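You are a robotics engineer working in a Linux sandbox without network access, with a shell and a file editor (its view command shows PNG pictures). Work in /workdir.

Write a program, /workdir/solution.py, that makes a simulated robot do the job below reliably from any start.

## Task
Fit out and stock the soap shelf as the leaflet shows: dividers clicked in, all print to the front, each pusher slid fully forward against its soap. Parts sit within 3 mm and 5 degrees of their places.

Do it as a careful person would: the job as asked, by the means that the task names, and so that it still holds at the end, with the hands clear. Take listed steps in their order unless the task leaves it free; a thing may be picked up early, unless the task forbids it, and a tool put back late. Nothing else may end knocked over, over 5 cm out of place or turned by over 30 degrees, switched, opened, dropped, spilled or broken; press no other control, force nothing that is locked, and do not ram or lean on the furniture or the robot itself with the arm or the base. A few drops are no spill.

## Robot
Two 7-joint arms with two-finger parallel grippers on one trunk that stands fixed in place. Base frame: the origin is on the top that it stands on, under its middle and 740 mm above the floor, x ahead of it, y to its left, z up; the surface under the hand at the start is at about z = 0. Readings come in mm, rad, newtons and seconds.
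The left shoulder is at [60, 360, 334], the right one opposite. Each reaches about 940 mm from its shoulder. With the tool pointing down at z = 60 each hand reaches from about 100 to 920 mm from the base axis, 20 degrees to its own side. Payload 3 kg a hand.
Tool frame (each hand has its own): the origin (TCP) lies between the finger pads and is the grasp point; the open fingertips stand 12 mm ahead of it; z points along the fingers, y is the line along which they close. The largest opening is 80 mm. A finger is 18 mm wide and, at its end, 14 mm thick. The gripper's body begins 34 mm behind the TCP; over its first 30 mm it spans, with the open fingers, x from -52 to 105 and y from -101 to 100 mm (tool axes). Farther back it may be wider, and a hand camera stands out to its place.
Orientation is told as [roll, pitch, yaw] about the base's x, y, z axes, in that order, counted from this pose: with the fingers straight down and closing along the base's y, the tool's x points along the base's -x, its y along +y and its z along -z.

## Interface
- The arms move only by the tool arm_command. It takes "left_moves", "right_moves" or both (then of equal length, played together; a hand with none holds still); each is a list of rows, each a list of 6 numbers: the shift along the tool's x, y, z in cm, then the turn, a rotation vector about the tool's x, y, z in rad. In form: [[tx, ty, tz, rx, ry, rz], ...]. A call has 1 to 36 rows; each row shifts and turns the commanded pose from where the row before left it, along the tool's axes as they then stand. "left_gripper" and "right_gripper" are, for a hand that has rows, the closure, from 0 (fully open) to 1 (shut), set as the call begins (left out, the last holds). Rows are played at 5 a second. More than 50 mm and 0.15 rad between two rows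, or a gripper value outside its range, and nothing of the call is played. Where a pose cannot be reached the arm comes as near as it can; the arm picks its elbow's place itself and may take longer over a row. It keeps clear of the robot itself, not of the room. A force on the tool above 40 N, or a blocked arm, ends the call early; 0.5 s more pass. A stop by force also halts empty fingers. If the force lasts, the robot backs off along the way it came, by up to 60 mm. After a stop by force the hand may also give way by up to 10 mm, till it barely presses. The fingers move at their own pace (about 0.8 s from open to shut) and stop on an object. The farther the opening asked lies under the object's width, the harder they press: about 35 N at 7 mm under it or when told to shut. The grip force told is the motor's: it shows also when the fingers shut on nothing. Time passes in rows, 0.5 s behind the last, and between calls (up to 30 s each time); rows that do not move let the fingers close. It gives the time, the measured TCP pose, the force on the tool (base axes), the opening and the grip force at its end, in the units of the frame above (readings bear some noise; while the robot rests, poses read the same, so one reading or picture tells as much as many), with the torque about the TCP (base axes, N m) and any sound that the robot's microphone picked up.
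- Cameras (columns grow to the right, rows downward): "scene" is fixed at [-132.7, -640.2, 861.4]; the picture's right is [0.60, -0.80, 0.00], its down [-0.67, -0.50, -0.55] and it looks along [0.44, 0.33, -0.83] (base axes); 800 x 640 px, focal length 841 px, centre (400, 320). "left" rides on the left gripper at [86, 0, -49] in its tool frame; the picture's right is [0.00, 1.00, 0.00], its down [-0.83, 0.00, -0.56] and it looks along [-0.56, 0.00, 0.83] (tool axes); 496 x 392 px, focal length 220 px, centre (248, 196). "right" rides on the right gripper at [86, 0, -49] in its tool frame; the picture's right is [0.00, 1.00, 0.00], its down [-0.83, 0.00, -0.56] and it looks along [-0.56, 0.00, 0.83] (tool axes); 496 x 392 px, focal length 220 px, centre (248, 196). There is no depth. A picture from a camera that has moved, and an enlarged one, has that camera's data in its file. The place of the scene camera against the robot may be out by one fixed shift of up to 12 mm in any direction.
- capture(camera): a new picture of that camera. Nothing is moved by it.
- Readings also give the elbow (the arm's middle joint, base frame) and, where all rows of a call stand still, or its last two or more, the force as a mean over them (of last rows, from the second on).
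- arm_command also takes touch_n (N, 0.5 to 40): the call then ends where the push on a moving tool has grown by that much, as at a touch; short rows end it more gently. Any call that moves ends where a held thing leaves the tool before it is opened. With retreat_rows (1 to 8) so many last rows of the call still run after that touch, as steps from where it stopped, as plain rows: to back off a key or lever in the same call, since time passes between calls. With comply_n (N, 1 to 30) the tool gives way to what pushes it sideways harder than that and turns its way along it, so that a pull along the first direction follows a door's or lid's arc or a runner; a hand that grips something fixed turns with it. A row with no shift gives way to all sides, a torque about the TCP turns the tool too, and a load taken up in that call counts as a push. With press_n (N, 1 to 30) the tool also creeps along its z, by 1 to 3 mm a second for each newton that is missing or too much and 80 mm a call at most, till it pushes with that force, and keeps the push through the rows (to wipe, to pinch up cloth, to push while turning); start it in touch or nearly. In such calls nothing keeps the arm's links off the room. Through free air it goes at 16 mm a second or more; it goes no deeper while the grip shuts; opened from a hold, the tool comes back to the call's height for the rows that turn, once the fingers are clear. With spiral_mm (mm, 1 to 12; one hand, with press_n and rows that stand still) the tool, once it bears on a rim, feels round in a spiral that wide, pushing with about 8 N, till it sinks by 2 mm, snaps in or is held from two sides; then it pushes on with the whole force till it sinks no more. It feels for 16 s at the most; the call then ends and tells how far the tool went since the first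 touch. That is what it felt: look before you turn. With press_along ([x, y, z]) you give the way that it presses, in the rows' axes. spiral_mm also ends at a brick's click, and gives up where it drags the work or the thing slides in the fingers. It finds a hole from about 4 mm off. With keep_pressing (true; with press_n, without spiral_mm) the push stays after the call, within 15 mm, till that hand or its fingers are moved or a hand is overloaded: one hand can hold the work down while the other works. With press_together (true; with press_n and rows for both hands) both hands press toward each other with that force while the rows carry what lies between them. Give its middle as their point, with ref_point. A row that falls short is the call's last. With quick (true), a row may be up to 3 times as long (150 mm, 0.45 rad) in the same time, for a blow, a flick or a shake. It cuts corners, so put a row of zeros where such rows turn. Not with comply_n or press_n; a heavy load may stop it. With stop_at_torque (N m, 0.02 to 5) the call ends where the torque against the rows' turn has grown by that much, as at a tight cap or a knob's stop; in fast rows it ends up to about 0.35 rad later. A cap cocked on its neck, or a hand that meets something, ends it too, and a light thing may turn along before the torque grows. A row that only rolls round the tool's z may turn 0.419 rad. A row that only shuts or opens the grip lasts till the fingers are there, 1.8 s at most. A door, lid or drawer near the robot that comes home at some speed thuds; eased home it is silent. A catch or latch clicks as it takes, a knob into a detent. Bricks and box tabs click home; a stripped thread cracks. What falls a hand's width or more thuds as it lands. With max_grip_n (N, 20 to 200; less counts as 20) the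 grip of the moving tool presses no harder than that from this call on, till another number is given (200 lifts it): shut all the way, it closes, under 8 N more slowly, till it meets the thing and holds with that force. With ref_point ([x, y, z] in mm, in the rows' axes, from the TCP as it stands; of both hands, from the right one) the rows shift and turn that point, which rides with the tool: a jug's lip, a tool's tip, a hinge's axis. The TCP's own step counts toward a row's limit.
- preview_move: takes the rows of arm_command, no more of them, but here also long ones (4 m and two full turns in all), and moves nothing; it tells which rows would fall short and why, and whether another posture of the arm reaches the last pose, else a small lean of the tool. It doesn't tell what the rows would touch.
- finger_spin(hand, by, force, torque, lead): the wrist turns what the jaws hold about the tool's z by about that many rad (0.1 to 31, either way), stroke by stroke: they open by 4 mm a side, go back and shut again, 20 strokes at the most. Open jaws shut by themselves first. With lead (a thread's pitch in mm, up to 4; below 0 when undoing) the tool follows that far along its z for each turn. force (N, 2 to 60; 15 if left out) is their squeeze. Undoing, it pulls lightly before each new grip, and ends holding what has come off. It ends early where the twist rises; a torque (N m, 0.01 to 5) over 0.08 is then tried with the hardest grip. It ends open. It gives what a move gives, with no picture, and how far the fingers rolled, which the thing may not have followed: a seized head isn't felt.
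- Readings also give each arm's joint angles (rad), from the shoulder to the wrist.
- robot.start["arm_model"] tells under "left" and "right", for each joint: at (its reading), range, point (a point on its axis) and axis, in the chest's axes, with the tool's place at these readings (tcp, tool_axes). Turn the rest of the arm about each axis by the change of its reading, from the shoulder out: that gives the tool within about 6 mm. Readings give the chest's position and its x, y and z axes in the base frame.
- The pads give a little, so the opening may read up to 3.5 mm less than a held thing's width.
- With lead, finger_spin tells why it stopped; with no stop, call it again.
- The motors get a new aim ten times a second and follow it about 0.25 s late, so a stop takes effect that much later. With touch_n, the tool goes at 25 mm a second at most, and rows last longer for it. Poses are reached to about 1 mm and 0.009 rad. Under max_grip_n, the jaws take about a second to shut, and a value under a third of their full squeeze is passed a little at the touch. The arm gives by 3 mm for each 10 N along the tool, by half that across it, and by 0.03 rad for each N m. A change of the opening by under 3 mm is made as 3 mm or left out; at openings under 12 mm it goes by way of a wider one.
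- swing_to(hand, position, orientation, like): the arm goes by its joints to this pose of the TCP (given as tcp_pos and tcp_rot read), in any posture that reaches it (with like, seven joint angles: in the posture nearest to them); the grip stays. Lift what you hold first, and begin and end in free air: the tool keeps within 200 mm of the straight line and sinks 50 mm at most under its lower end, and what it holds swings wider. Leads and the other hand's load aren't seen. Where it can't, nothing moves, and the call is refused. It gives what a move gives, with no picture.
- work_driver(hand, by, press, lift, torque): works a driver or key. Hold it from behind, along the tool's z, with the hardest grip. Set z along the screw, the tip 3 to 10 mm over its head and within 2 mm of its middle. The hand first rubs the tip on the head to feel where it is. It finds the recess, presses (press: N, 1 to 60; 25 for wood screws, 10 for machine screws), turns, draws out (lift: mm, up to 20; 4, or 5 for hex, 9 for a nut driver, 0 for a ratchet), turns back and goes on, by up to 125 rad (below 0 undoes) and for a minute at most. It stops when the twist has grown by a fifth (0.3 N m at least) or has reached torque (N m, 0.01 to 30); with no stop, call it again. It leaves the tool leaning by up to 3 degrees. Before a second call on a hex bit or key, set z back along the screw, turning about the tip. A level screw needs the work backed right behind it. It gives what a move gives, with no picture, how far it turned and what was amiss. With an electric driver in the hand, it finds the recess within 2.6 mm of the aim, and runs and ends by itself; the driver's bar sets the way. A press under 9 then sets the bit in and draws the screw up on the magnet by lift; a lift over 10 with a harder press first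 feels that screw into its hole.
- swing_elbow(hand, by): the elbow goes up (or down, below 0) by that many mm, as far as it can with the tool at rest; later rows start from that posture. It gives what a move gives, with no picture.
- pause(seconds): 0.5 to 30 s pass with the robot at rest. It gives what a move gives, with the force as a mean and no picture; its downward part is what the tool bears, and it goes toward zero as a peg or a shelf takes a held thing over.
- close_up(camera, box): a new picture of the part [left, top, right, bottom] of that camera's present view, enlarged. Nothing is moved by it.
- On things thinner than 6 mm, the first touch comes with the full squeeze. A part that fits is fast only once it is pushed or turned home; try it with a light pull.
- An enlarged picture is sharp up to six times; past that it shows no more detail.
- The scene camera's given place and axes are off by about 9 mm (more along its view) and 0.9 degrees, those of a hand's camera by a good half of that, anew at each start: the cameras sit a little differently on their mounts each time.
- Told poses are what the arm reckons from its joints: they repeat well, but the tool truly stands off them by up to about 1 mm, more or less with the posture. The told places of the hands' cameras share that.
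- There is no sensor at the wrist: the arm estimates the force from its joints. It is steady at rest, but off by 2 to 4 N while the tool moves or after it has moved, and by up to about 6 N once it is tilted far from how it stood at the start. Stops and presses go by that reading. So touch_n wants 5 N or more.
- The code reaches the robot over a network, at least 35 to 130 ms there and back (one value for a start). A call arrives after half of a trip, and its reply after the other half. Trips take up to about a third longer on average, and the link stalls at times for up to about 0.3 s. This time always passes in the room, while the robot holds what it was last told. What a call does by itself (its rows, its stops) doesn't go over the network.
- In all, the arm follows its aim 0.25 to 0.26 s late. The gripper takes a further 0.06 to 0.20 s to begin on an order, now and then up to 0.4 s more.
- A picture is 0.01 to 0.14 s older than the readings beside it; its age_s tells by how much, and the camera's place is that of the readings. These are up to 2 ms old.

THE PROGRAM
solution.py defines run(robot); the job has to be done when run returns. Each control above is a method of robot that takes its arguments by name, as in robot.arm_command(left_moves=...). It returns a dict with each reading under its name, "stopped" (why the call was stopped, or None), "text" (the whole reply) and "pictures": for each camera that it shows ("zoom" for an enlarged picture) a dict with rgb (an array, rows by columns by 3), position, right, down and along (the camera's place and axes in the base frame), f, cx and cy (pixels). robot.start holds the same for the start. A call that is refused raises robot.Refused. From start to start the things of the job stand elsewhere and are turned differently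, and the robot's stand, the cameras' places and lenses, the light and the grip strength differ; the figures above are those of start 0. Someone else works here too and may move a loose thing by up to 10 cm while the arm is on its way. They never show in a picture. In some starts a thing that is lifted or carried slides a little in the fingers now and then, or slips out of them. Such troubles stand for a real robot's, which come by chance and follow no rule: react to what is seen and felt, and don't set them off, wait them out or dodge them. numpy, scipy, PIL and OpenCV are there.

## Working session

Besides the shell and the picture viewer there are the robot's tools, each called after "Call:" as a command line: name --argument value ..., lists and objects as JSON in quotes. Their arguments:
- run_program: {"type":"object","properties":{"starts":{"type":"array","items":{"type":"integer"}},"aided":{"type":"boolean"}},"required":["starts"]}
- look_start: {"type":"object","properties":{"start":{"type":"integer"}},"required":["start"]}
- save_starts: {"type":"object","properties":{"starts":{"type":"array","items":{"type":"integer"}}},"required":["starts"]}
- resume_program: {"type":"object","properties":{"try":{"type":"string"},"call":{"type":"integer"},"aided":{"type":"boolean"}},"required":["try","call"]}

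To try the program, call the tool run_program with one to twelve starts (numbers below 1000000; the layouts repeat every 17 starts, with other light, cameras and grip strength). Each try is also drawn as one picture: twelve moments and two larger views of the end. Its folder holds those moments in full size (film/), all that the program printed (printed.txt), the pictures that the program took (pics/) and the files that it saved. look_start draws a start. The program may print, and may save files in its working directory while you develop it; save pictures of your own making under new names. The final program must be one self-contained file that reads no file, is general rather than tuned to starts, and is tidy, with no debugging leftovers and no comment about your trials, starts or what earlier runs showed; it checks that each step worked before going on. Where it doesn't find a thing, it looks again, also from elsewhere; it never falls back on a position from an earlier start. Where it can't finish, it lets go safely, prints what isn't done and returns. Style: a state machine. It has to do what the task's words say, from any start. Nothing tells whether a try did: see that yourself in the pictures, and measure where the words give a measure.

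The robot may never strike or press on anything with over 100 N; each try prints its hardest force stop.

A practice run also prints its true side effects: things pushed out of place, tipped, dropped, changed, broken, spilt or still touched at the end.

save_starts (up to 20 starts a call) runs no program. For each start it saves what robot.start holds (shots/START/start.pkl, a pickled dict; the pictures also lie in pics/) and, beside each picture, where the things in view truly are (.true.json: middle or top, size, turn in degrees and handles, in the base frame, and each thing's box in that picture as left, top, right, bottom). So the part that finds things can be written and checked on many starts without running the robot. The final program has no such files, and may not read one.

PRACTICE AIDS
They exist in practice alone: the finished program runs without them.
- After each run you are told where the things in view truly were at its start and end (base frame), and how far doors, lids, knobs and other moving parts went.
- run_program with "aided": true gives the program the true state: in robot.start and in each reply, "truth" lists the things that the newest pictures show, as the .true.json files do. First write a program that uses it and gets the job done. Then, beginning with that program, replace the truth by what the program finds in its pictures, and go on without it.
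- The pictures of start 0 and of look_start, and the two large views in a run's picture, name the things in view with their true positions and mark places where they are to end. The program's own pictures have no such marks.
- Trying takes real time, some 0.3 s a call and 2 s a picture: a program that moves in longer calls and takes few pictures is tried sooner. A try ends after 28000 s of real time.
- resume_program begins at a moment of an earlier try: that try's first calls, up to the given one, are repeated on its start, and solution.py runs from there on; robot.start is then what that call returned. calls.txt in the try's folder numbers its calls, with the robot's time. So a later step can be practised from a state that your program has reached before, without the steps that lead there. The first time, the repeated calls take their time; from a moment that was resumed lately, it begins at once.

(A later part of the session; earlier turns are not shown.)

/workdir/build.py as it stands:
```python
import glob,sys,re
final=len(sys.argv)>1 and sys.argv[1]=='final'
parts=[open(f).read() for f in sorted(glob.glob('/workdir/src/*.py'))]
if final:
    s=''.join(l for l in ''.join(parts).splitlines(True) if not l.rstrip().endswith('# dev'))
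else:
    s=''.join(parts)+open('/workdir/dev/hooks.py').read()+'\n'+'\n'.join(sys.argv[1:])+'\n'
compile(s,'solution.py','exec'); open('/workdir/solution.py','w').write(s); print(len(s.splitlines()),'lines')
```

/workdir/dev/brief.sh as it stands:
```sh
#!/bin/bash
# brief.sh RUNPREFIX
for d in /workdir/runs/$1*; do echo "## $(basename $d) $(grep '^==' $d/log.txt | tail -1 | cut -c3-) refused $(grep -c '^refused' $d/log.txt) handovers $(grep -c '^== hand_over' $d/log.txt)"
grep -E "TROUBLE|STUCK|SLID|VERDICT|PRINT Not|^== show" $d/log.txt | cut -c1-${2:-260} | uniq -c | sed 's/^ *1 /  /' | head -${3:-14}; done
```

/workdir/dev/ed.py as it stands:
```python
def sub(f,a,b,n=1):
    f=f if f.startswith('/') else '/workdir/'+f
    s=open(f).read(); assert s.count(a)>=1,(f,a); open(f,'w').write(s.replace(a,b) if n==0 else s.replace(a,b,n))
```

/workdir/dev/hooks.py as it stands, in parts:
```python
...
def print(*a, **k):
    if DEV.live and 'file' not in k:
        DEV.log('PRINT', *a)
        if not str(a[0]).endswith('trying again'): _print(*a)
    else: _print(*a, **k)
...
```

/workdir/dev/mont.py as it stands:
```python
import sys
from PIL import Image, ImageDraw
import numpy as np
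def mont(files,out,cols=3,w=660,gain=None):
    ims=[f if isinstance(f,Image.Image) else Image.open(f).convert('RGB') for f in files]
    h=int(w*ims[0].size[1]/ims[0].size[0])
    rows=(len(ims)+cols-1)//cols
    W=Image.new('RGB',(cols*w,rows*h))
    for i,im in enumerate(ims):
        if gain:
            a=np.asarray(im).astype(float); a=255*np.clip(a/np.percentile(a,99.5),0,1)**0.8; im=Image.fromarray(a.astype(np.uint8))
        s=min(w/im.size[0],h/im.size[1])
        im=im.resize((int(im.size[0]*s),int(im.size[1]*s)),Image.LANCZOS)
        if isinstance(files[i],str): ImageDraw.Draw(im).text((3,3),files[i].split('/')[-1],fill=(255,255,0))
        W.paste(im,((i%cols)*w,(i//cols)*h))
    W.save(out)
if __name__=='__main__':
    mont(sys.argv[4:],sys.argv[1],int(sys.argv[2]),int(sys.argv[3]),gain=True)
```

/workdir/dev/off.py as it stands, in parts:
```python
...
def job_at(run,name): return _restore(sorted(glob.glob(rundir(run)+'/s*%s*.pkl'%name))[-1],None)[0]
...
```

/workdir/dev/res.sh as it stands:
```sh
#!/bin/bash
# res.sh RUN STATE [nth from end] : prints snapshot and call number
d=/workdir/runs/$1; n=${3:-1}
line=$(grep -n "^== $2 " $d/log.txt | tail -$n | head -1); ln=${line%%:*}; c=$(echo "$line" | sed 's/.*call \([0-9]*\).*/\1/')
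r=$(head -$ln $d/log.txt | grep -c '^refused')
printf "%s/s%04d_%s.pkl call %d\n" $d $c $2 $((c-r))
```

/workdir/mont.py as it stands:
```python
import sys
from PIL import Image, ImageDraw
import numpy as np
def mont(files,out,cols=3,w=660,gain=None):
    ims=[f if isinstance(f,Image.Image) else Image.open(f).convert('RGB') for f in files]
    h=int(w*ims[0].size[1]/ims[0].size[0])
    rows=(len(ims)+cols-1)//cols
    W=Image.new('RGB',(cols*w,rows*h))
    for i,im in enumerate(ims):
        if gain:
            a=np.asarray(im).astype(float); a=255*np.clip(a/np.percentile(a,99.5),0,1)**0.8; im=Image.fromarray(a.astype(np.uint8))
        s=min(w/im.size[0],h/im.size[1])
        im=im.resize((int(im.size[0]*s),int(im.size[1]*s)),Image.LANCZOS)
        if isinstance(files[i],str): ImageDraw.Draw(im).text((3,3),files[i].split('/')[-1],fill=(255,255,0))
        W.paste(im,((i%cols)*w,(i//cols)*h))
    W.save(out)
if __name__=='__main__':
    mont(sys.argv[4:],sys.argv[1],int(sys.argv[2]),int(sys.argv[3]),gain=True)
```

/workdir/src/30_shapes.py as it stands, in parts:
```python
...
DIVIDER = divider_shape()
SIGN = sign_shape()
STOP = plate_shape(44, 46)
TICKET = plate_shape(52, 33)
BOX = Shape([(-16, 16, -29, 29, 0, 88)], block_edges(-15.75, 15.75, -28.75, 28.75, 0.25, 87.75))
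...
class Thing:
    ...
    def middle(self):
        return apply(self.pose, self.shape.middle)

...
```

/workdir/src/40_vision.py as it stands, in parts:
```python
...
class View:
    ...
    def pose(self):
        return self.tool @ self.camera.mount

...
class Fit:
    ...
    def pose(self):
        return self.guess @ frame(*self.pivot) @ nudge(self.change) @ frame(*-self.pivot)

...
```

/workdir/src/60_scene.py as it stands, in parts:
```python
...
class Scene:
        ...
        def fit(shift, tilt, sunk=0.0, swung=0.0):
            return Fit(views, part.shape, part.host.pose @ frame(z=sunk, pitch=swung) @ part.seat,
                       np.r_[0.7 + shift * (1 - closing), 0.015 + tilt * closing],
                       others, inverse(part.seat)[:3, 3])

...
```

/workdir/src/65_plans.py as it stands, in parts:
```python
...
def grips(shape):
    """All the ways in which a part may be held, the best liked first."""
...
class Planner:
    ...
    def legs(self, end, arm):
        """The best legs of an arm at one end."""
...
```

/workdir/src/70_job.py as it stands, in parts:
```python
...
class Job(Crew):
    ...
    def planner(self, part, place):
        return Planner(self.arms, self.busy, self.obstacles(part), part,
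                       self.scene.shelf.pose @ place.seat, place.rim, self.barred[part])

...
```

```bash
cd /workdir; grep -an "^== approach" runs/060_start434/log.txt | head -4; n=$(grep -ac "^== approach" runs/060_start434/log.txt); dev/res.sh 060_start434 approach $((n-2)); python3 build.py "DEV.opts=dict(resume='/workdir/runs/060_start434/s0203_approach.pkl')"; grep -an -A32 "^== insert" runs/060_start437/log.txt | grep -a -B30 "TROUBLE the front stop did not go all" | grep -av "swing" | cut -c1-230 | head -60
```

```text
66:== approach  call 85 t=107 real=134
118:== approach  call 134 t=198 real=213
176:== approach  call 203 t=333 real=291
212:== approach  call 232 t=376 real=312
/workdir/runs/060_start434/s0203_approach.pkl call 203
2928 lines
222-    glide r [ 320.3 -569.5   76. ] err [0.7 0.4 0.3] [2. 1. 3.] F [-1.  0.  1.] w 16.7  
223-   fit 031 resting front stop sup 0.99 n 210 d [ 0.15 -1.42  1.19] [ 8.4 -4.9  1.4]
224-    glide r [ 320.1 -570.9   68.2] err [-0.1  0.   0.5] [0. 2. 1.] F [-2.  1. -0.] w 16.7  
225-    glide r [ 320.1 -570.9   48.2] err [-0.3  0.3 -0.4] [0. 2. 1.] F [-1. -0.  0.] w 16.7 {'touch_n': 7} 
226-   closed 2.8 [-2.3  0.   0.5] [ 0.21 -0.5   0.39  0.   -0.   -0.  ]
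--
231:== insert  call 258 t=387 real=312
232-   fit 032 shelf sup 0.94 n 521 d [ 2.59 -2.07 -0.23] [  2.4  -2.5 -12.9]
235-   TRUE front stop d [-2.1  4.  -0.6] tilt 1 believed 0.2 OFF
236-   fit 033 held front stop sup 0.59 n 407 d [0.9  0.92 2.38] [  6.3   2.  -13. ]
237-   fit 034 wide front stop sup 0.77 n 407 d [1.18 4.39 4.4 ] [ 13.6   0.2 -14.4]
238-   SLID
239-    glide r [274.2 -89.4  75. ] err [-0.4  0.  -0.2] [ 2. -2. -0.] F [-2.  1.  0.] w 2.8 {'touch_n': 9} 
240-   fit 035 shelf sup 0.77 n 432 d [ 1.91 -1.93 -1.  ] [-0.7 -0.6 -4.5]
241-    glide r [274.2 -90.   69.2] err [ 0.5 -0.2 -0.8] [-5. -1. -5.] F [0. 1. 0.] w 2.8 {'touch_n': 10} 
242-    glide r [274.2 -90.   67.2] err [-0.3  0.4  0.7] [ 5. -4.  4.] F [0. 2. 3.] w 2.8 {'touch_n': 10} 
243-    glide r [274.2 -90.   65.7] err [0.4 0.7 1.9] [4. 8. 4.] F [-2.  5.  8.] w 2.8 {'touch_n': 10} 
244-    glide r [274.6 -89.3  43.2] err [-0.1  0.5 23.9] [-2. -2.  0.] F [1. 4. 1.] w 2.8 {'touch_n': 7} stopped in row 3 (right hand): TOUCH
245-   touched front stop (0, 0) [ 0.1   1.33 17.92] 15.0
246-    glide r [274.5 -88.8  60.1] err [0.2 0.3 6.8] [-2.  1. -0.] F [-1.  1.  2.] w 2.8 {'touch_n': 13, 'comply_n': 1} stopped in row 5 (right hand): TOUCH
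247-   complied [ 0.26  1.55 17.71]
248-    glide r [274.7 -88.5  86.9] err [ 0.   0.  -0.3] [ 2.  1. -0.] F [ 1.  1. -0.] w 2.8  
249-    glide r [274.2 -88.4  69.2] err [-0.2 -0.4  0.4] [-3.  1.  4.] F [-3.  1. -1.] w 2.8 {'touch_n': 10} 
250-    glide r [274.2 -88.4  67.2] err [ 0.1  0.2 -0.6] [ 3. -2. -5.] F [-1. -0. -1.] w 2.8 {'touch_n': 10} 
251-    glide r [274.2 -88.4  65.7] err [0.1 0.  0.3] [ 0. -3.  0.] F [-0.  1. -1.] w 2.8 {'touch_n': 10} 
252-    glide r [274.3 -88.4  43.2] err [ 0.  -0.2 11.9] [-2.  2.  2.] F [-1.  2.  1.] w 2.8 {'touch_n': 7} stopped in row 8 (right hand): TOUCH
253-   touched front stop (0, 1.6) [0.17 1.38 5.91] 15.0
254-    glide r [274.3 -88.6  46.2] err [ 0.2 -0.1  8.9] [ 4.  2. -0.] F [-1.  1.  2.] w 2.8 {'touch_n': 10} stopped in row 3 (right hand): TOUCH
255-TROUBLE the front stop did not go all the way in
--
257-== recover  call 282 t=422 real=336
258-    glide r [274.5 -88.7  55.1] err [0. 0. 0.] [0. 0. 0.] F [-1.  1.  2.] w 2.8 {'touch_n': 7} 
259-    glide r [274.5 -88.7  85.1] err [-0.3 -0.2 -0.8] [0. 0. 0.] F [-1.  0. -2.] w 2.8  
260-    glide r [274.2 -88.9 163.5] err [-0.4  0.8  0.7] [-5. -5.  0.] F [-0.  1.  1.] w 2.8  
--
272:== insert  call 316 t=476 real=376
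273-   fit 039 shelf sup 0.94 n 532 d [ 2.29 -0.81 -0.49] [ 2.5 -0.2 -9.8]
276-   TRUE front stop d [-3.7 -1.7 -4.3] tilt 1 believed 0.1 OFF
277-   fit 040 held front stop sup 0.71 n 430 d [ 0.69 -0.46  0.93] [ 0.1  2.8 -4.2]
278-    glide r [274.1 -88.6  74. ] err [-1.   0.8  0.7] [-1.  3. -1.] F [-1. -0.  0.] w 2.8 {'touch_n': 9} 
279-   fit 041 shelf sup 0.94 n 436 d [ 1.32 -3.04 -0.88] [-0.1 -1.  -2.7]
280-    glide r [273.5 -91.2  68.4] err [0.7 0.3 0.7] [ 2.  4. -5.] F [-1.  1.  1.] w 2.8 {'touch_n': 10} 
281-    glide r [273.5 -91.2  66.4] err [0.3 0.3 1.9] [-0.  4. -5.] F [-2. -0.  1.] w 2.8 {'touch_n': 10} stopped in row 2 (right hand): TOUCH
282-    glide r [273.5 -91.2  64.9] err [0.7 0.3 3.4] [-2.  4. -5.] F [-1.  1.  1.] w 2.8 {'touch_n': 10} stopped in row 3 (right hand): TOUCH
283-    glide r [274.2 -90.9  42.4] err [ 0.   0.1 25.9] [0. 0. 0.] F [-1. -1.  2.] w 2.8 {'touch_n': 7} stopped in row 2 (right hand): TOUCH
284-   touched front stop (0, 0) [ 0.59  0.3  19.91] 15.0
285-    glide r [274.2 -90.8  61.3] err [0.2 0.2 6.8] [-12.   1.  -4.] F [-2.  0.  0.] w 2.8 {'touch_n': 13, 'comply_n': 1} stopped in row 6 (right hand): TOUCH
286-   complied [ 0.77  0.04 19.66]
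287-    glide r [274.4 -90.6  88.1] err [ 0.1 -0.1 -0.2] [2. 1. 1.] F [-1.  1. -0.] w 2.8  
288-    glide r [273.5 -89.6  68.4] err [ 0.  -0.4  0.2] [-5.  2.  0.] F [-1.  1. -1.] w 2.8 {'touch_n': 10} 
289-    glide r [273.5 -89.6  66.4] err [0.7 1.  0.4] [ 2. -1. -1.] F [-3. -0.  3.] w 2.8 {'touch_n': 10} 
290-    glide r [273.5 -89.6  64.9] err [0.5 1.1 1.6] [ 7. -3.  0.] F [-2.  4.  6.] w 2.8 {'touch_n': 10} 
291-    glide r [274.  -88.5  42.3] err [ 0.1 -0.3 12.6] [ 2.  0. -1.] F [ 1.  4. -0.] w 2.8 {'touch_n': 7} stopped in row 8 (right hand): TOUCH
292-   touched front stop (0, 1.6) [0.71 2.72 6.56] 15.0
293-    glide r [274.1 -88.8  45.3] err [0.  0.1 9.5] [-0.  1. -2.] F [0. 4. 2.] w 2.8 {'touch_n': 10} stopped in row 3 (right hand): TOUCH
294-TROUBLE the front stop did not go all the way in
```

Call:
resume_program --try "060_start434" --call 203 --aided true

```text
start 434: the program ran to its end; ended at 2043 s after 958 calls; force stops 0; side effects: none; picture: runs/061_start434/film.png
truly, at the start (base frame, mm): front stop middle [280.0, -240.0, 27.0], turned -80.0 degrees; rose soap ticket middle [202.0, -254.0, 21.0], turned -80.0 degrees; rose soap box middle [308.0, 506.0, 44.0], turned 52.0 degrees; rose soap box middle [421.0, 637.0, 44.0], turned 46.0 degrees; front stop middle [320.0, -234.0, 27.0], turned -80.0 degrees; lemon soap ticket middle [241.0, -247.0, 21.0], turned -80.0 degrees; lemon soap box middle [234.0, 353.0, 44.0], turned 85.0 degrees; lemon soap box middle [353.0, 316.0, 44.0], turned -43.0 degrees; front stop middle [359.0, -227.0, 27.0], turned -80.0 degrees; ocean soap ticket middle [162.0, -260.0, 21.0], turned -80.0 degrees; ocean soap box middle [601.0, 336.0, 44.0], turned -172.0 degrees; ocean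 soap box middle [306.0, 419.0, 44.0], turned -126.0 degrees; offer sign middle [449.0, 394.0, 82.0], turned -82.0 degrees; divider middle [352.0, -17.0, 30.0], turned -96.0 degrees; divider middle [348.0, -53.0, 30.0], turned -96.0 degrees; divider middle [345.0, -89.0, 30.0], turned -96.0 degrees
truly, at the end (base frame, mm): front stop middle [280.0, -240.0, 27.0], turned -80.0 degrees; rose soap ticket middle [202.0, -254.0, 21.0], turned -80.0 degrees; rose soap box middle [308.0, 506.0, 44.0], turned 52.0 degrees; rose soap box middle [421.0, 637.0, 44.0], turned 46.0 degrees; front stop middle [320.0, -234.0, 27.0], turned -80.0 degrees; lemon soap ticket middle [241.0, -247.0, 21.0], turned -80.0 degrees; lemon soap box middle [234.0, 353.0, 44.0], turned 85.0 degrees; lemon soap box middle [353.0, 316.0, 44.0], turned -43.0 degrees; front stop middle [359.0, -227.0, 27.0], turned -80.0 degrees; ocean soap ticket middle [162.0, -260.0, 21.0], turned -80.0 degrees; ocean soap box middle [601.0, 336.0, 44.0], turned -172.0 degrees; ocean soap box middle [306.0, 419.0, 44.0], turned -126.0 degrees; offer sign middle [449.0, 394.0, 82.0], turned -82.0 degrees; divider middle [330.0, -16.0, 10.0], turned 69.0 degrees; divider middle [350.0, 117.0, 38.0], turned -90.0 degrees; divider middle [350.0, 183.0, 38.0], turned -90.0 degrees
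no grip serves for the divider
Not done: divider, front stop, front stop, front stop, first rose soap, first lemon soap, first ocean soap, second rose soap, second lemon soap, second ocean soap, rose pusher, lemon pusher, ocean pusher, rose ticket, ocean ticket, lemon ticket, sign
```

```bash
cd /workdir; grep -av "swing\|glide\|paint\|review front\|ticket\|candidates\|soap\|hunt \[" runs/061_start434/log.txt | cut -c1-190 | grep -a "plan\|TRUE\|found\|drag\|touched\|TROUBLE\|STUCK\|dislodge\|body\|review div" | head -90
```

```text
TROUBLE the divider is not where it was
   fit 028 body rack sup 0.82 n 2209 d [ 0.33 -0.11 -0.59] [ 0.   0.  -0.4]
   fit 030 review divider sup 0.45 n 1322 d [ 0.24 -0.56 -1.02] [-7.9 -3.   5.5]
   fit 031 review divider sup 0.48 n 1318 d [ 0.86 -3.56  0.06] [ 44.2  13.  -22.2]
   fit 032 review divider sup 0.76 n 1289 d [ 0.03 -0.15  1.48] [-13.2   2.   -0.3]
   TRUE divider d [ 0.5 -1.8 -2. ] tilt 74 believed 81.4 OFF
  found divider (array([344.3, -95.3,  15.7]), -5.5)
   fit 041 review divider sup 0.75 n 1342 d [-0.01 -0.36  1.47] [-10.4   1.6  -0.3]
   TRUE divider d [ 0.5 -1.  -0.5] tilt 74 believed 76.6 
  found divider (array([344.1, -96.4,  14.1]), -5.6)
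   TRUE divider d [-0.1 -0.2 -4.1] tilt 45 believed 47.8 OFF
  found divider (array([349.9, -55.1,  11.1]), -2.9)
   fit 052 review divider sup 0.87 n 1321 d [ 0.23  0.1  -0.3 ] [34.7 -0.3 -0.9]
   fit 053 review divider sup 0.84 n 1218 d [0.26 0.03 0.85] [-34.7   0.5   2.7]
   TRUE divider d [ 0.1  0.3 -0.6] tilt 45 believed 42.1 
  found divider (array([348.2, -56.2,   7.4]), -5.6)
== dislodge  call 294 t=473 real=136
   drag divider [346.6  -71.24  20.18] [-40.   -69.28   0.  ] [np.float64(-0.02232907930837827), np.float64(0.008916574145443754), np.float64(-0.7377127914647035)]
   touched [ 1.4  -0.15  2.51] [0.6 0.7 2.9]
   dragged [-24.   -43.95   1.31] [ 0.2 -2.4  3. ]
   TRUE divider d [ 0.5 -1.1 -2. ] tilt 74 believed 82.6 
  found divider (array([ 323.8, -131.6,   16.9]), -1.7)
   fit 062 body rack sup 0.29 n 1885 d [-3.16  2.96  0.13] [ -0.   -0.  -17.1]
  found rack None
   fit 064 review divider sup 0.52 n 1199 d [-2.93 -1.69  1.47] [ -8.3 -32.5  48.5]
   fit 065 review divider sup 0.37 n 1179 d [-2.49 -1.99 -0.37] [ 24.7 -37.9  78.1]
   TRUE divider d [ 0.2 -0.8 -1. ] tilt 74 believed 79.0 
  found divider (array([ 323.7, -132.3,   15.4]), -2.7)
   TRUE divider d [ 0.  -6.5 -9.5] tilt 45 believed 76.8 OFF
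  found divider (array([324.8, -91.5,  15.9]), -3.6)
   fit 074 review divider sup 0.92 n 1377 d [ 0.05  0.17 -0.53] [79.   0.4 -0.3]
   TRUE divider d [-0.2 -5.4 -9.6] tilt 45 believed 64.9 OFF
  found divider (array([325.6, -89.5,  14.1]), -2.6)
   TRUE divider d [1.3 3.2 0.1] tilt 0 believed 72.7 OFF
  found divider (array([325. , -80.8,  25.3]), -1.6)
   fit 082 review divider sup 0.96 n 1217 d [-0.16  0.41 -0.61] [32.7  1.  -1. ]
   fit 083 review divider sup 0.69 n 325 d [ 0.29 -0.54 -1.21] [ 13.5  14.4 -83.9]
   TRUE divider d [-274.2    3.8   16.6] tilt 74 believed 103.7 OFF
  found divider (array([600.5, -74.7,  17. ]), -1.9)
   TRUE divider d [-273.2   14.2   16.9] tilt 74 believed 106.6 OFF
  found divider (array([600.1, -76.7,  17.1]), -2.9)
  plan divider [ 324. -132.] divider cost 18.1 [('left', 'y/z o2.6 l12 a-25', 0, 116), ('right', 'Z/y o21 l-24 a0', 0, 113)]
   TRUE divider d [ 1.7 -0.8  1.2] tilt 74 believed 78.0 
   TRUE divider d [0.5 0.3 2.2] tilt 22 believed 24.4 
   TRUE divider d [1.2 0.3 2.2] tilt 3 believed 0.2 
   TRUE divider d [0.  0.7 0.2] tilt 2 believed 0.4 
   touched divider (0, 0) [ 0.48 -0.04  1.51] 15.0
  plan divider [326. -90.] divider cost 15.2 [('left', 'y/Z o5 l24 a0', 0, 116), ('right', 'Z/Y o21 l-12 a25', 0, 113)]
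TROUBLE the fingers met something beside the divider
   fit 110 review divider sup 0.71 n 1493 d [-0.11  4.   -1.4 ] [-31.9  28.3   1.8]
  plan divider [326. -96.] divider cost 16.8 [('left', 'y/z o5 l-24 a25', 0, 120), ('right', 'Z/Y o21 l-12 a0', 0, 113)]
TROUBLE the divider is not where it was
   fit 119 review divider sup 0.67 n 1371 d [-0.49  3.83 -0.48] [-93.8  25.1  -8.3]
  plan divider [326. -98.] divider cost 17.7 [('left', 'y/z o5 l-12 a50', 0, 125), ('right', 'Z/Y o21 l-12 a0', 0, 113)]
TROUBLE the divider is not where it was
   TRUE divider d [-0.5  0.  -0.8] tilt 98 believed 98.8 
  found divider (array([325.3, -96.9,  20.9]), -2.6)
   TRUE divider d [-0.4  0.3 -0.9] tilt 98 believed 97.7 
  found divider (array([325.3, -96.8,  20.6]), -2.6)
  plan divider [325. -97.] divider cost 14.2 [('left', 'y/Z o5 l-24 a0', 0, 113), ('right', 'Z/Y o15 l12 a-25', 0, 113)]
TROUBLE the fingers met something beside the divider
   fit 139 review divider sup 0.94 n 1414 d [0.59 0.34 0.63] [-28.2  -5.1  11. ]
  plan divider [325. -97.] divider cost 14.1 [('left', 'y/z o5 l24 a0', 0, 114), ('right', 'Z/Y o15 l12 a-25', 0, 113)]
TROUBLE the fingers met something beside the divider
   fit 149 review divider sup 0.90 n 1423 d [0.44 0.28 1.49] [-29.6  -1.   -6. ]
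  plan divider [325. -98.] divider cost 14.3 [('right', 'y/z o5 l-24 a0', 0, 113), ('left', 'Z/Y o21 l-12 a25', 0, 113)]
TROUBLE the fingers met something beside the divider
   fit 159 review divider sup 0.91 n 1422 d [0.61 0.02 0.62] [-51.   -1.3  -3.8]
  plan divider [325. -97.] divider cost 14.3 [('right', 'y/Z o5 l24 a0', 0, 113), ('left', 'Z/Y o21 l-12 a25', 0, 113)]
TROUBLE the fingers met something beside the divider
   fit 169 review divider sup 0.94 n 1424 d [ 0.49 -0.32 -0.34] [ 8.7 -2.2  3.9]
  plan divider [325. -98.] divider cost 14.2 [('left', 'y/Z o8 l12 a-25', 0, 113), ('right', 'Z/y o21 l24 a0', 0, 113)]
TROUBLE the fingers met something beside the divider
   fit 179 review divider sup 0.95 n 1391 d [-0.28  0.1  -0.66] [16.  -1.8 10. ]
  plan divider [325. -98.] divider cost 13.3 [('left', 'y/Z o5 l-12 a25', 0, 114), ('right', 'Z/y o21 l-24 a0', 0, 113)]
TROUBLE the fingers met something beside the divider
   fit 188 review divider sup 0.92 n 1423 d [-0.12 -0.53  0.15] [12.9 -3.8  3.7]
  plan divider [326. -98.] divider cost 13.6 [('left', 'y/z o5 l-12 a0', 0, 113), ('right', 'Z/y o21 l24 a-25', 0, 113)]
TROUBLE the fingers met something beside the divider
   fit 198 review divider sup 0.93 n 1426 d [ 0.34  0.34 -0.41] [11.6 -0.8 -5.7]
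  plan divider [325. -98.] divider cost 13.1 [('left', 'y/z o5 l12 a-25', 0, 113), ('right', 'Z/y o21 l-24 a0', 0, 113)]
TROUBLE the fingers met something beside the divider
   fit 208 review divider sup 0.92 n 1424 d [ 0.17 -0.   -0.13] [ 17.6  -1.4 -12.4]
  plan divider [326. -98.] divider cost 14.1 [('right', 'y/Z o8 l-12 a25', 0, 113), ('left', 'Z/y o21 l-24 a0', 0, 113)]
TROUBLE the fingers met something beside the divider
   fit 218 review divider sup 0.92 n 1423 d [ 0.44 -0.4   0.38] [ 5.6 -1.5  3.2]
  plan divider [325. -99.] divider cost 14.4 [('left', 'y/Z o2.6 l0 a-50', 0, 113), ('right', 'Z/y o21 l24 a0', 0, 113)]
   TRUE divider d [0.  0.  0.3] tilt 98 believed 97.5 
   TRUE divider d [ 0.3 -0.  -0.8] tilt 71 believed 71.0 
   TRUE divider d [ 0.5  0.3 -0.7] tilt 0 believed 0.2 
```

```bash
cd /workdir; sed -n 36,324p src/65_plans.py
```

```text
            tickets('rose', 'ocean'), tickets('lemon'),
            [Place('sign', SIGN, SIGN_X, 0, SEAT_Z, RAIL_Z)]]


class Grip:
    """One way of holding a part: the tool's pose in the part's frame, and the openings it needs.

    Grips of one kind differ only by a shift. A pinch takes a plate that lies flat by its edges.
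    """

    def __init__(self, tool, width, overlap, kind, cost, pinch, edgewise):
        self.tool, self.width, self.overlap = tool, width, overlap
        self.kind, self.cost, self.pinch, self.edgewise = kind, cost, pinch, edgewise
        self.wide, self.loose = (width + 14, width + 9) if width < 10 else (width + 16, width + 7)

    def at(self, seat):
        """This grip as it has turned out, with the part at that seat in the hand."""
        grip = copy.copy(self)
        grip.tool, grip.kind = inverse(seat), ('as it is', *self.kind)
        return grip

    def squared(self, seat):
        """A part's seat in the hand after the fingers have squared it up between them."""
        return nudge(step_of(seat @ self.tool) * (1, 0, 1, 0, 1, 0)) @ inverse(self.tool)


def block_grips(shape, block, up, across):
    """Grips that come onto one face of a block and close along one of its axes."""
    limits = np.reshape(block, (3, 2))
    face = np.eye(4)
    face[:3, :3] = np.column_stack([np.cross(up, across), across, -up])
    length, width, depth = np.diff(limits)[:, 0] @ abs(face[:3, :3])
    face[:3, 3] = limits.mean(1) + up * depth / 2
    pinch, edgewise = depth < 10, shape is not BOX and width > 10
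    if pinch:
        overlaps = {13: 0.5, 8: 0.7, 5: 1, 2.6: 2}
    else:
        overlaps = {TICKET: {13: 0, 9: 1, 5: 2, 4: 2.5}, BOX: {24: 0, 17: 1}}.get(shape, {21: 0, 15: 0.8, 10: 1.8})
    leans = (5, 10, 17, 26) if shape is TICKET and not pinch else (12, 24, 36)
    if length < 10:
        asides = (6,) * (shape is TICKET)
    else:
        asides = (25, 50) if length > 100 else (length / 2 - 7 if pinch else length / 4,)
    leans, asides = ((0, *values, *np.negative(values)) for values in (leans, asides))
    for overlap, lean, aside in itertools.product(overlaps, leans, asides):
        tip = overlap - pinch * 9 * abs(np.sin(np.radians(lean)))
        if tip > 0.5:
            along, askew = (0, aside) if length < 10 else (aside, 0)
            tool = face @ frame(along, 0, tip, pitch=np.radians(lean)) @ frame(askew, 0, -12)
            cost = (overlaps[overlap] + abs(lean) / (5 if overlap < 3 else 18)
                    + abs(aside) / min(15, 2 * length) + 2 * (width > 55) + 1.5 * (edgewise != (shape is TICKET)))
            grip = Grip(tool, round(width), overlap, (*up, *across, lean), cost, pinch, edgewise)
            grip.label = '%s/%s o%g l%d a%d' % (*('zyx.XYZ'[int(v @ (1, 2, 3)) + 3] for v in (up, across)), overlap, lean, aside)  # dev
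            yield grip


@functools.cache
def grips(shape):
    """All the ways in which a part may be held, the best liked first."""
    blocks = [(-72, 72, -1.5, 1.5, 2, 52)] if shape is DIVIDER else shape.blocks
    axes = [*np.eye(3), *-np.eye(3)]
    every = [grip for block, up, across in itertools.product(blocks, axes, axes)
             if up @ across == 0 and np.subtract(block[1::2], block[0::2]) @ abs(across) < 60
             for grip in block_grips(shape, block, up, across)]
    if len(shape.blocks) > 1 or shape is BOX:
        every = [g for g in every if gap(shape, [np.eye(4)], [(hand_shape(g.width + 5), g.tool)]) > 2]
    return sorted(every, key=lambda grip: grip.cost)


@functools.cache
def hands_agree(giving, taking):
    """Whether one hand can take a part from the other, and that one then draw back."""
    if giving.tool[:3, 2] @ taking.tool[:3, 2] > 0.55:
        return False
    giver, taker = hand_shape(giving.loose), hand_shape(taking.wide)
    return (gap(taker, [behind(taking.tool, back) for back in (0, 15, 35)], [(giver, giving.tool)]) > 4
            and gap(giver, [behind(giving.tool, back) for back in (15, 35)], [(taker, taking.tool)]) > 4)


def hand_room(things, tool, opening, heights):
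    """The least gap between the hand, at some heights over a tool pose, and the table and things."""
    hand, poses = hand_shape(opening), [above(tool, height) for height in heights]
    near = [(t.shape, t.pose) for t in things
            if Solids(t.shape.placed(t.pose)).distance(tool[:3, 3] + 50 * Z) < 170]
    return min(hand.foot(poses[0]), gap(hand, poses, near) if near else np.inf)


def by_cost(entries):
    return sorted(entries, key=lambda entry: entry[0])


def crowding(tool):
    """A cost for a hand so near the base of an arm that the robot may not let it go there."""
    x, y, z = apply(tool, HAND_GUARD[:, :3]).T
    from_base = np.linalg.norm([x - 65.4, abs(y) - 352.6, np.maximum(z - 125, 0)], axis=0) - 90
    return 10 * ramp((from_base - HAND_GUARD[:, 3]).min(), 6, -6)


def nudges(seat, side):
    """Costs and tool poses at which the shut fingers touch the top of a ticket from one side."""
    below_top = 5 * (side < 0)
    for lean, roll, swerve, aside, yaw in itertools.product(
            (0.1, 0.2, 0.3, 0.4), (0, 0.25, -0.25, 0.45, -0.45), (0, 0.3, -0.3, 0.6, -0.6), (0, 14, -14), (0, np.pi)):
        touch = seat @ frame(0, aside, TICKET.height - below_top, 0, -lean, roll) @ frame(yaw=swerve)
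        yield (3 * (lean + abs(roll) + abs(swerve)) + abs(aside) / 14,
               touch @ frame(10.5 * side, -14 * side * np.sign(swerve), 7 + below_top, yaw) @ FINGERS_DOWN)


def free_shifts(part, things):
    """Costs and shifts by which a part can slide: the more they bring it into the open, the better."""
    solids, hull = Solids(blocks_of(things)), apply(part.pose, part.shape.hull)
    for bearing in np.arange(24) * np.pi / 12:
        lengths = np.arange(4, 141, 4)
        shifts = lengths[:, None] * turn(Z, bearing)[:, 0]
        room, middles = solids.distance(hull + shifts[:, None]).min(1), part.middle() + shifts
        free = np.minimum.accumulate(room) > min(solids.distance(hull).min(), 1) - 0.7
        costs = (3 * ramp(room, 50, 0) + 4 * ramp(solids.distance(middles * (1, 1, 0) + 70 * Z), 110, 20)
                 + np.maximum(np.linalg.norm(middles - (300, 0, 0), axis=1) - 250, 0) / 25
                 + lengths / 100 + 4 * ramp(lengths, 60, 10))
        yield from zip(costs[free][4::5], shifts[free][4::5])


def touches(part, random):
    """Costs and tool poses at which a corner of the shut fingers rests on top of a part."""
    points, normals = part.shape.skin
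    tops = apply(part.pose, points[unit(normals) @ part.pose[2, :3] > 0.5])
    tips = np.array(list(itertools.product((-9, 9), (-14, 14), (12,))))
    for top in random.choice(tops, 15000):
        yaw, pitch, roll = random.uniform(-1, 1, 3) * (np.pi, 0.85, 0.45)
        tool = frame(0, 0, 0, yaw, pitch, roll) @ FINGERS_DOWN
        tool[:3, 3] = top - min(apply(tool, tips), key=lambda tip: tip[2])
        off_middle = np.linalg.norm(top - part.middle()) / np.ptp(tops, axis=0).max()
        yield 2 * (abs(pitch) + abs(roll)) + top[2] / 15 + 4 * off_middle + crowding(tool), tool


def drags(part, things, random):
    """Ways for a fingertip to draw a part along: a cost, a path out, and its start and shift."""
    shifts = by_cost(free_shifts(part, things))
    things = [t for t in things if Solids(t.shape.placed(t.pose)).distance(part.middle()) < 320]
    for cost, start in by_cost(touches(part, random)):
        if shifts and all(hand_room(things, start, 0, (height,)) > 2 for height in (0, 30, 70)):
            for more, shift in shifts:
                path = [frame(*share * shift) @ start for share in np.linspace(1, 0, 8)]
                if (hand_room(things, path[0], 0, (0, 30, 70)) > 2
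                        and all(hand_room(things, pose, 0, (0,)) > 2 for pose in path)):
                    yield cost + 2 * more, path + path_from(start, 80)[1:], (start, frame(*shift))
                    break


Leg = collections.namedtuple('Leg', 'cost arm grip opening short lift')
HAND_OVER_COST, PASSES = 6.0, (1, 2, 3)


class Planner:
    """The ways of bringing a part to its place: in one hand, or passed from hand to hand.

    A leg is one hand's work at one end, 'take' or 'give'. Where the fingers have no room beside a
    seated ticket, they give it so many mm short of its seat.
    """

    def __init__(self, arms, busy, things, part, goal, rim, barred):
        self.arms, self.busy, self.things, self.part, self.barred = arms, busy, things, part, barred
        self.poses = {'take': part.pose, 'give': goal}
        lies_on = part.host.shape.height if part.stands() and part.host else part.shape.foot(part.pose)
        self.rims = {'take': lies_on, 'give': rim}
        self.fits, self.efforts, self.best_legs = {}, {}, {}

    def fit(self, end, grip):
        """Cost, opening and shortfall with which the hand has room at one end; None if it has none."""
        tool = self.poses[end] @ grip.tool
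        if tool[2, 2] > -0.62:
            return None
        if end == 'take':
            for penalty, opening in ((0, grip.wide), (1.5, grip.loose)):
                room = hand_room(self.things, tool, opening, (2.5 * grip.pinch, 12, 25, 50, 75))
                if room > 1.8:
                    return penalty + 3 * ramp(room, 8, 2), opening, 0
        elif hand_room(self.things, tool, grip.loose, (7 * (self.part.shape is TICKET), 30, 60)) > 0.8:
            short = next(s for s in range(8) if hand_room(self.things, tool, grip.loose, (s,)) > 0.8)
            return short / 3, grip.loose, short
        return None

    def leg(self, end, arm, grip):
        if (end, arm, grip.kind) in self.barred:
            return None
        if (end, grip) not in self.fits:
            self.fits[end, grip] = self.fit(end, grip)
        if self.fits[end, grip] is None:
            return None
        cost, opening, short = self.fits[end, grip]
        key, pose, shape = (end, arm, grip.kind, grip.overlap), self.poses[end], self.part.shape
        if key not in self.efforts:
            space = Space(arm, self.things, arm.balls(grip.wide, shape, inverse(grip.tool)),
                          arm.other.rest_for(pose))
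            self.efforts[key] = space.lift(pose @ grip.tool, shape.foot(pose), self.rims[end])
        effort, lift = self.efforts[key]
        if lift is None:
            return None
        return Leg(cost + effort + crowding(pose @ grip.tool), arm, grip, opening, short, lift)

    def direct(self):
        """The cost and the legs of the best way in one hand."""
        best = np.inf, []
        for grip, arm in itertools.product(grips(self.part.shape), self.arms):
            cost, legs = grip.cost + 0.4 * (arm is not self.busy), []
            for end in ('take', 'give'):
                tilted = (self.poses['give'] @ grip.tool)[2, 2] > -0.62
                leg = None if tilted or cost + 1 > best[0] else self.leg(end, arm, grip)
                cost, legs = cost + (leg.cost if leg else np.inf), legs + [leg]
            if cost < best[0]:
                best = cost, legs
        return best

    def legs(self, end, arm):
        """The best legs of an arm at one end."""
        if (end, arm) not in self.best_legs:
            found = self.best_legs[end, arm] = []
            for grip in grips(self.part.shape):
                if len(found) >= 30 and grip.cost > found[0][0] + 1:
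                    break
                leg = self.leg(end, arm, grip)
                if leg:
                    bisect.insort(found, (grip.cost + leg.cost, leg), key=lambda entry: entry[0])
        return self.best_legs[end, arm][:40]

    def onward(self, arm, grip, passes):
        """The cost and the legs of the best way from a hold to the place with so many hand-overs."""
        def agrees(taking):
            return ('pass', grip.kind, taking.kind) not in self.barred and hands_agree(grip, taking)

        if not self.legs('give', arm.other if passes % 2 else arm):
            return np.inf, []
        if passes == 1:
            return next(((HAND_OVER_COST + cost, [leg]) for cost, leg in self.legs('give', arm.other)
                         if agrees(leg.grip)), (np.inf, []))
        for firm in (g for g in grips(self.part.shape) if g.kind[-1] == 0 and g.overlap > 7 and agrees(g)):
            cost, legs = self.onward(arm.other, firm, passes - 1)
            if legs:
                return HAND_OVER_COST + firm.cost + cost, [Leg(0, arm.other, firm, firm.wide, 0, 0), *legs]
        return np.inf, []

    def relayed(self):
        """The cost and the legs of the best way with hand-overs."""
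        takes = by_cost(entry for arm in self.arms for entry in self.legs('take', arm))
        best = np.inf, []
        for passes, (cost, leg) in itertools.product(PASSES, takes):
            if cost + HAND_OVER_COST * passes + 1 < best[0]:
                more, legs = self.onward(leg.arm, leg.grip, passes)
                if cost + more < best[0]:
                    best = cost + more, [leg] + legs
        return best


def viewpoint(target, distance, yaw, lean):
    """The tool pose from which the camera has a point in the clear part of its view."""
    pose = frame(yaw=yaw, pitch=np.radians(lean)) @ FINGERS_DOWN
    pose[:3, 3] = target - pose[:3, :3] @ ((86, 0, -49) + distance * np.array([-0.34, 0, 0.94]))
    return pose


def meetings(giver, tools, things):
    """Poses of a held part at which the other hand can come to one of these tool poses on it.

    Each is given as the giver's posture and pose and that tool pose, the most comfortable first.
    """
    random, taker, own = np.random.default_rng(0), giver.other, inverse(giver.load.seat)
    solids, found = Solids(blocks_of(things)), []
    things = things + [unseen(0, 740, -700, 700, 80)]
    for _ in range(400):
        tool = tools[random.integers(len(tools))]
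        half = np.arccos(np.clip(own[:3, 2] @ tool[:3, 2], -1, 1)) / 2
        facing = turn(X, np.array([-half, half]) * giver.outward) @ -Z
        rot = Rotation.align_vectors(facing, [own[:3, 2], tool[:3, 2]] + random.normal(0, 0.05, (2, 3)))[0]
        pose = frame(*random.uniform((280, -200, 200), (480, 200, 350)),
                     *random.uniform(-1, 1, 3) * (0.9, 0.6, 0.7))
        pose = pose @ nudge(np.r_[0, 0, 0, rot.as_rotvec()]) @ frame(*-giver.load.shape.middle)
        giver_space = Space(giver, things, giver.balls(), taker.rest_for(pose))
        postures, costs = giver_space.postures(path_from(pose @ own, 90, behind)[::-1])
        if len(costs):
            q = postures[costs.argmin()]
            taker_space = Space(taker, things, taker.balls(), q)
            more = taker_space.postures(path_from(pose @ tool, 110, behind))[1].min(initial=np.inf)
            over_things = ramp(solids.distance(pose[:3, 3] * (1, 1, 0)), 120, 0)
            if np.isfinite(more):
                found.append((costs.min() + more + 2 * over_things + pose[2, 3] / 80, q, pose @ own, tool))
        if len(found) == 12:
            break
    DEV.log('   meetings', _, [round(float(f[0]), 1) for f in found])  # dev
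    return [entry[1:] for entry in by_cost(found)]
```

```bash
cd /workdir; sed -n 1,118p src/50_arms.py; cd dev; cat > t133.py <<'E'
from off import *
j=job_at('061_start434',sys.argv[1]); sc=j.scene
for p in sc.parts:
    if p.shape is DIVIDER and p.host is not sc.shelf:
        print(p.middle(), p.host and p.host.name, np.degrees(np.arccos(p.pose[2,2])))
        pl=j.planner(p,j.wanted[0])
        ok=[g for g in grips(DIVIDER) if pl.fit('take',g)]
        print(len(ok),[g.label for g in ok[:8]])
        print([len(pl.legs('take',a)) for a in j.arms])
E
python3 t133.py 0294_dislodge
```

```text
# -------------------------------------------------------------------------------------- arms

SAFE_Z = 125.0                     # hands and loads travel with their lowest point above this
SHOULDER_MARGIN = 20.0             # the robot keeps this much more distance from the other shoulder
STILL = [0.0] * 6
RESTS = np.array([[-1.40, -0.60, 0.45, 2.46, 0.30, 1.25, -0.3],     # hand out to the side, with
                  [-0.87, -0.65, 0.00, 2.47, 0.00, 1.30, 0.0],      # the shoulder turned in
                  [-0.30, -0.65, -0.52, 2.47, -0.32, 1.28, 0.3],    # different ways
                  [0.20, -0.72, -0.89, 2.37, -0.56, 1.32, 0.3],
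                  [0.50, -0.64, -1.06, 2.23, -0.57, 1.30, 0.3],
                  [0.75, -0.80, -1.16, 2.17, -0.73, 1.42, 0.4]])


def above(tool, height):
    """The pose so far over a tool pose, setting out square to the line along which it closes."""
    return frame(*(height * Z - min(height, 40) * tool[2, 1] * tool[:3, 1])) @ tool


def behind(tool, distance):
    return tool @ frame(z=-distance)


def path_from(tool, length, way=above):
    return [way(tool, part) for part in np.linspace(0, length, int(length / 22) + 2)]


def rows_through(poses):
    return [(step_of(inverse(a) @ b) * (0.1, 0.1, 0.1, 1, 1, 1)).tolist()
            for a, b in zip(poses, poses[1:])]


class Trouble(Exception):
    """A step did not go as it should."""


class Space:
    """How much room the postures of one arm leave to the things and to the robot itself."""

    def __init__(self, arm, things, on_tool, other_q=None):
        self.chain, self.on_tool = arm.chain, on_tool
        self.solids = Solids([(t.pose, block) for t in things
                              for block in (t.shape.blocks if t.host is None else [t.shape.bounds])])
        self.shunned = blocks_of(t for t in things if t.shape in (SHELF, LEAFLET) and arm.load)
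        self.table = Solids([table_under(things, 120)]) if arm.load else None
        other_q = arm.other.q if other_q is None else other_q
        centres, self.other_radii = arm.other.chain.balls(other_q[None], arm.other.balls())
        self.other_centres = centres[0]
        self.other_radii[2] += SHOULDER_MARGIN
        link = np.r_[self.chain.ball_link, np.full(len(on_tool), 7)]
        self.pairs = np.nonzero((link[:, None] >= 4) & (link <= 1))
        self.own_margins = np.interp(link[self.pairs[0]], (4, 7), (6, 25))
        self.swinging = np.arange(len(link)) >= 4
        self.hand, self.other_hand = link == 7, len(self.chain.ball_link)

    def gaps(self, q, floor=0.0, hand=True):
        """The gaps that each posture leaves. Without hand, it may near the things and the other hand."""
        centres, radii = self.chain.balls(q, self.on_tool)
        judged = self.swinging if hand else self.swinging & ~self.hand
        things = np.minimum(self.solids.distance(centres[:, judged]), centres[:, judged, 2] - floor)
        other = cdist(centres.reshape(-1, 3), self.other_centres) - self.other_radii
        other = other.reshape(len(q), len(radii), -1)
        if not hand:
            other[:, self.hand, self.other_hand - 2:] = np.inf
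            other[:, self.other_hand - 2:, self.other_hand:] = np.inf
        a, b = self.pairs
        own = np.linalg.norm(centres[:, a] - centres[:, b], axis=2) - radii[a] - radii[b]
        return np.hstack([things - radii[judged], other.min(2) - radii - 28, own - self.own_margins])

    def lowest(self, q):
        centres, radii = self.chain.balls(q, self.on_tool)
        return (centres[..., 2] - radii).min(1)

    def postures(self, path):
        """Postures at the end of a path of tool poses that rows can follow, and their costs."""
        q = self.chain.solve(path[0])
        cost = np.zeros(len(q))
        for k, pose in enumerate(path):
            if len(q):
                before = q
                q, arrived = self.chain.follow(q, pose)
                slack, swing = self.chain.slack(q).min(1), abs(q - before).max(1)
                last = k == len(path) - 1
                room = self.gaps(q, hand=last).min(1) if last or k % 3 == 0 else np.full(len(q), 99)
                cost = np.maximum(cost, 3 * ramp(slack, 0.25, 0.03) + 3 * ramp(room, 30, 0)
                                  + 3 * ramp(swing, 0.1, 0.3))
                good = arrived & (slack > 0.03) & (room > 3) & (swing < 0.3)
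                q, cost = q[good], cost[good]
        return q, cost + 0.25 * abs(q[:, 4]) + 0.2 * abs(q[:, 2])

    def lift(self, tool, foot, rim):
        """The cost of working at a tool pose, and how far to rise from it before travelling."""
        best = np.inf, None
        for penalty, height in ((0, max(SAFE_Z, rim + 50)), (2, rim + 50), (3.5, rim + 20)):
            if penalty < best[0] and len(self.chain.solve(tool)):
                cost = penalty + self.postures(path_from(tool, height - foot))[1].min(initial=np.inf)
                best = min(best, (cost, height - foot), key=lambda option: option[0])
        return best

    def lengths(self, starts, goal):
        """How long the swings from some postures to one are. A load is best kept low over open table."""
        lengths = np.linalg.norm(starts - goal, axis=1)
        if self.shunned:
            q = np.linspace(starts, goal, 11)[1:-1].reshape(-1, 7)
            tcp = self.chain.balls(q, np.zeros((1, 4)))[0][:, -1]
            below = tcp * (1, 1, 0)
            over = Solids(self.shunned).distance(below[:, None] + np.outer((0, 80, 160), Z)).min(1) < 25
            awkward = over | (tcp[:, 0] < 150) | (self.table.distance(below) > 1)
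            lengths *= 1 + (5 * awkward + 2 * ramp(tcp[:, 2], 230, 450)).reshape(9, -1).mean(0)
        return lengths + 0.1

    def route(self, start, goal, refused):
        """Postures to swing through, by the shortest free way among random stepping stones."""
        ends = np.array([start, goal])
        floor = min(SAFE_Z - 25, self.lowest(ends).min() - 20)
        at_ends = self.gaps(ends, floor) - 2

[346.6  -71.24  20.18] None 76.58650727444062
0 []
[0, 0]
[349.96 -38.87  26.64] None 42.11470630562471
0 []
[0, 0]
[352.21 -16.84  30.  ] rack 0.0
0 []
[0, 0]
```

```bash
cd /workdir/dev; python3 - <<'E'
from ed import sub
sub('src/65_plans.py','''    if pinch:
        overlaps = {13: 0.5, 8: 0.7, 5: 1, 2.6: 2}
    else:
        overlaps = {TICKET: {13: 0, 9: 1, 5: 2, 4: 2.5}, BOX: {24: 0, 17: 1}}.get(shape, {21: 0, 15: 0.8, 10: 1.8})
''','''    overlaps = PINCH_OVERLAPS if pinch else OVERLAPS[shape]
''')
sub('src/65_plans.py','''class Grip:
''','''PINCH_OVERLAPS = {13: 0.5, 8: 0.7, 5: 1, 2.6: 2}      # how far the fingers reach over a part: its cost
OVERLAPS = {TICKET: {13: 0, 9: 1, 5: 2, 4: 2.5}, BOX: {24: 0, 17: 1}, STOP: {21: 0, 15: 0.8, 10: 1.8},
            SIGN: {21: 0, 15: 0.8, 10: 1.8}, DIVIDER: {21: 0, 15: 0.8, 10: 1.8, 6: 4}}


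class Grip:
''')
E
python3 t133.py 0294_dislodge; cd ..;  dev/res.sh 061_start434 dislodge 99; grep -an "^== choose" runs/061_start434/log.txt | head -3; head -20 runs/061_start434/calls.txt | cut -c1-100 | head -3; grep -ac "^refused" runs/061_start434/log.txt
```

```text
[346.6  -71.24  20.18] None 76.58650727444062
0 []
[0, 0]
[349.96 -38.87  26.64] None 42.11470630562471
0 []
[0, 0]
[352.21 -16.84  30.  ] rack 0.0
60 ['Z/Y o6 l0 a0', 'Z/y o6 l0 a0', 'Z/Y o6 l12 a0', 'Z/Y o6 l-12 a0', 'Z/y o6 l12 a0', 'Z/y o6 l-12 a0', 'Z/Y o6 l-24 a0', 'Z/y o6 l24 a0']
[30, 30]
/workdir/runs/061_start434/s0294_dislodge.pkl call 294
90:== choose  call 294 t=473 real=72
227:== choose  call 548 t=880 real=328
284:== choose  call 615 t=1015 real=416
1 1.2 s arm_command
2 2.5 s arm_command
3 4.1 s swing_to
0
```

```bash
cd /workdir; python3 build.py "DEV.opts=dict(resume='/workdir/runs/061_start434/s0294_choose.pkl')"; sed -n 120,140p dev/hooks.py; sed -n 292,296p runs/061_start434/calls.txt
```

```text
2930 lines
    DEV.start(robot); robot = _Counting(robot)
    if 'resume' in DEV.opts:
        job, name = _restore(DEV.opts['resume'], robot)
        for k, v in DEV.opts.get('set', {}).items(): setattr(job, k, v)
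        if 'script' in DEV.opts: return DEV.opts['script'](job)
        job.run(getattr(job, DEV.opts.get('state', name)))
    else:
        job = Job(robot)
        if 'script' in DEV.opts:
            state = job.survey
            while state != job.next_step: state = state()
            return DEV.opts['script'](job)
        job.run(job.survey)
    DEV.verdict(job)

_print = print
def print(*a, **k):
    if DEV.live and 'file' not in k:
        DEV.log('PRINT', *a)
        if not str(a[0]).endswith('trying again'): _print(*a)
    else: _print(*a, **k)
292 471.2 s swing_to
293 472.8 s swing_to
294 472.9 s close_up
295 504.7 s swing_to
296 506.5 s swing_to
```

Call:
resume_program --try "061_start434" --call 294 --aided true

```text
start 434: the program ran to its end; ended at 2353 s after 1106 calls; force stops 0; side effects: none; picture: runs/062_start434/film.png
truly, at the start (base frame, mm): front stop middle [280.0, -240.0, 27.0], turned -80.0 degrees; rose soap ticket middle [202.0, -254.0, 21.0], turned -80.0 degrees; rose soap box middle [308.0, 506.0, 44.0], turned 52.0 degrees; rose soap box middle [421.0, 637.0, 44.0], turned 46.0 degrees; front stop middle [320.0, -234.0, 27.0], turned -80.0 degrees; lemon soap ticket middle [241.0, -247.0, 21.0], turned -80.0 degrees; lemon soap box middle [234.0, 353.0, 44.0], turned 85.0 degrees; lemon soap box middle [353.0, 316.0, 44.0], turned -43.0 degrees; front stop middle [359.0, -227.0, 27.0], turned -80.0 degrees; ocean soap ticket middle [162.0, -260.0, 21.0], turned -80.0 degrees; ocean soap box middle [601.0, 336.0, 44.0], turned -172.0 degrees; ocean soap box middle [306.0, 419.0, 44.0], turned -126.0 degrees; offer sign middle [449.0, 394.0, 82.0], turned -82.0 degrees; divider middle [352.0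, -17.0, 30.0], turned -96.0 degrees; divider middle [348.0, -53.0, 30.0], turned -96.0 degrees; divider middle [345.0, -89.0, 30.0], turned -96.0 degrees
truly, at the end (base frame, mm): front stop middle [273.0, 84.0, 35.0], turned -90.0 degrees; rose soap ticket middle [234.0, 216.0, 29.0], turned -90.0 degrees; rose soap box middle [326.0, 216.0, 60.0], turned -90.0 degrees; rose soap box middle [294.0, 217.0, 60.0], turned -90.0 degrees; front stop middle [271.0, 149.0, 35.0], turned -90.0 degrees; lemon soap ticket middle [234.0, 150.0, 29.0], turned -90.0 degrees; lemon soap box middle [326.0, 148.0, 60.0], turned -90.0 degrees; lemon soap box middle [294.0, 150.0, 60.0], turned -90.0 degrees; front stop middle [273.0, 216.0, 35.0], turned -90.0 degrees; ocean soap ticket middle [234.0, 84.0, 29.0], turned -90.0 degrees; ocean soap box middle [326.0, 85.0, 60.0], turned -90.0 degrees; ocean soap box middle [294.0, 85.0, 60.0], turned -90.0 degrees; offer sign middle [432.0, 150.0, 90.0], turned -90.0 degrees; divider middle [350.0, 249.0, 38.0], turned -90.0 degrees; divider middle [350.0, 117.0, 38.0], turned -90.0 degrees; divider middle [350.0, 183.0, 38.0], turned -90.0 degrees
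The shelf is fitted out and stocked.
```

```bash
cd /workdir; dev/brief.sh 062 200 30;  grep -a "  plan divider" runs/062_start434/log.txt | cut -c1-170; grep -a "^== " runs/062_start434/log.txt | awk '{split($6,a,"="); if (prev) t[prev]+=a[2]-last; last=a[2]; prev=$2} END {for (k in t) print k, t[k]}' | sort -k2 -n -r | head -8
```

```text
## 062_start434  report  call 1398 t=2353 real=1352 refused 3 handovers 7
  TROUBLE the fingers met something over the divider
  TROUBLE the lemon soap has slipped out of the right hand
  VERDICT ['divider ?']
  plan divider [352. -17.] divider cost 6.0 [('right', 'Z/Y o6 l0 a0', 0, 121), ('right', 'Z/Y o6 l0 a0', 0, 113)]
  plan divider [ 313. -139.] divider cost 14.5 [('left', 'y/Z o8 l-12 a50', 0, 116), ('right', 'Z/Y o21 l12 a0', 0, 113)]
  plan divider [ 315. -105.] divider cost 12.1 [('left', 'y/z o8 l-24 a0', 0, 113), ('right', 'Z/Y o21 l-12 a25', 0, 113)]
choose 333
insert 209
search 181
hand_over 155
approach 112
grasp 96
carry 91
dislodge 71
```

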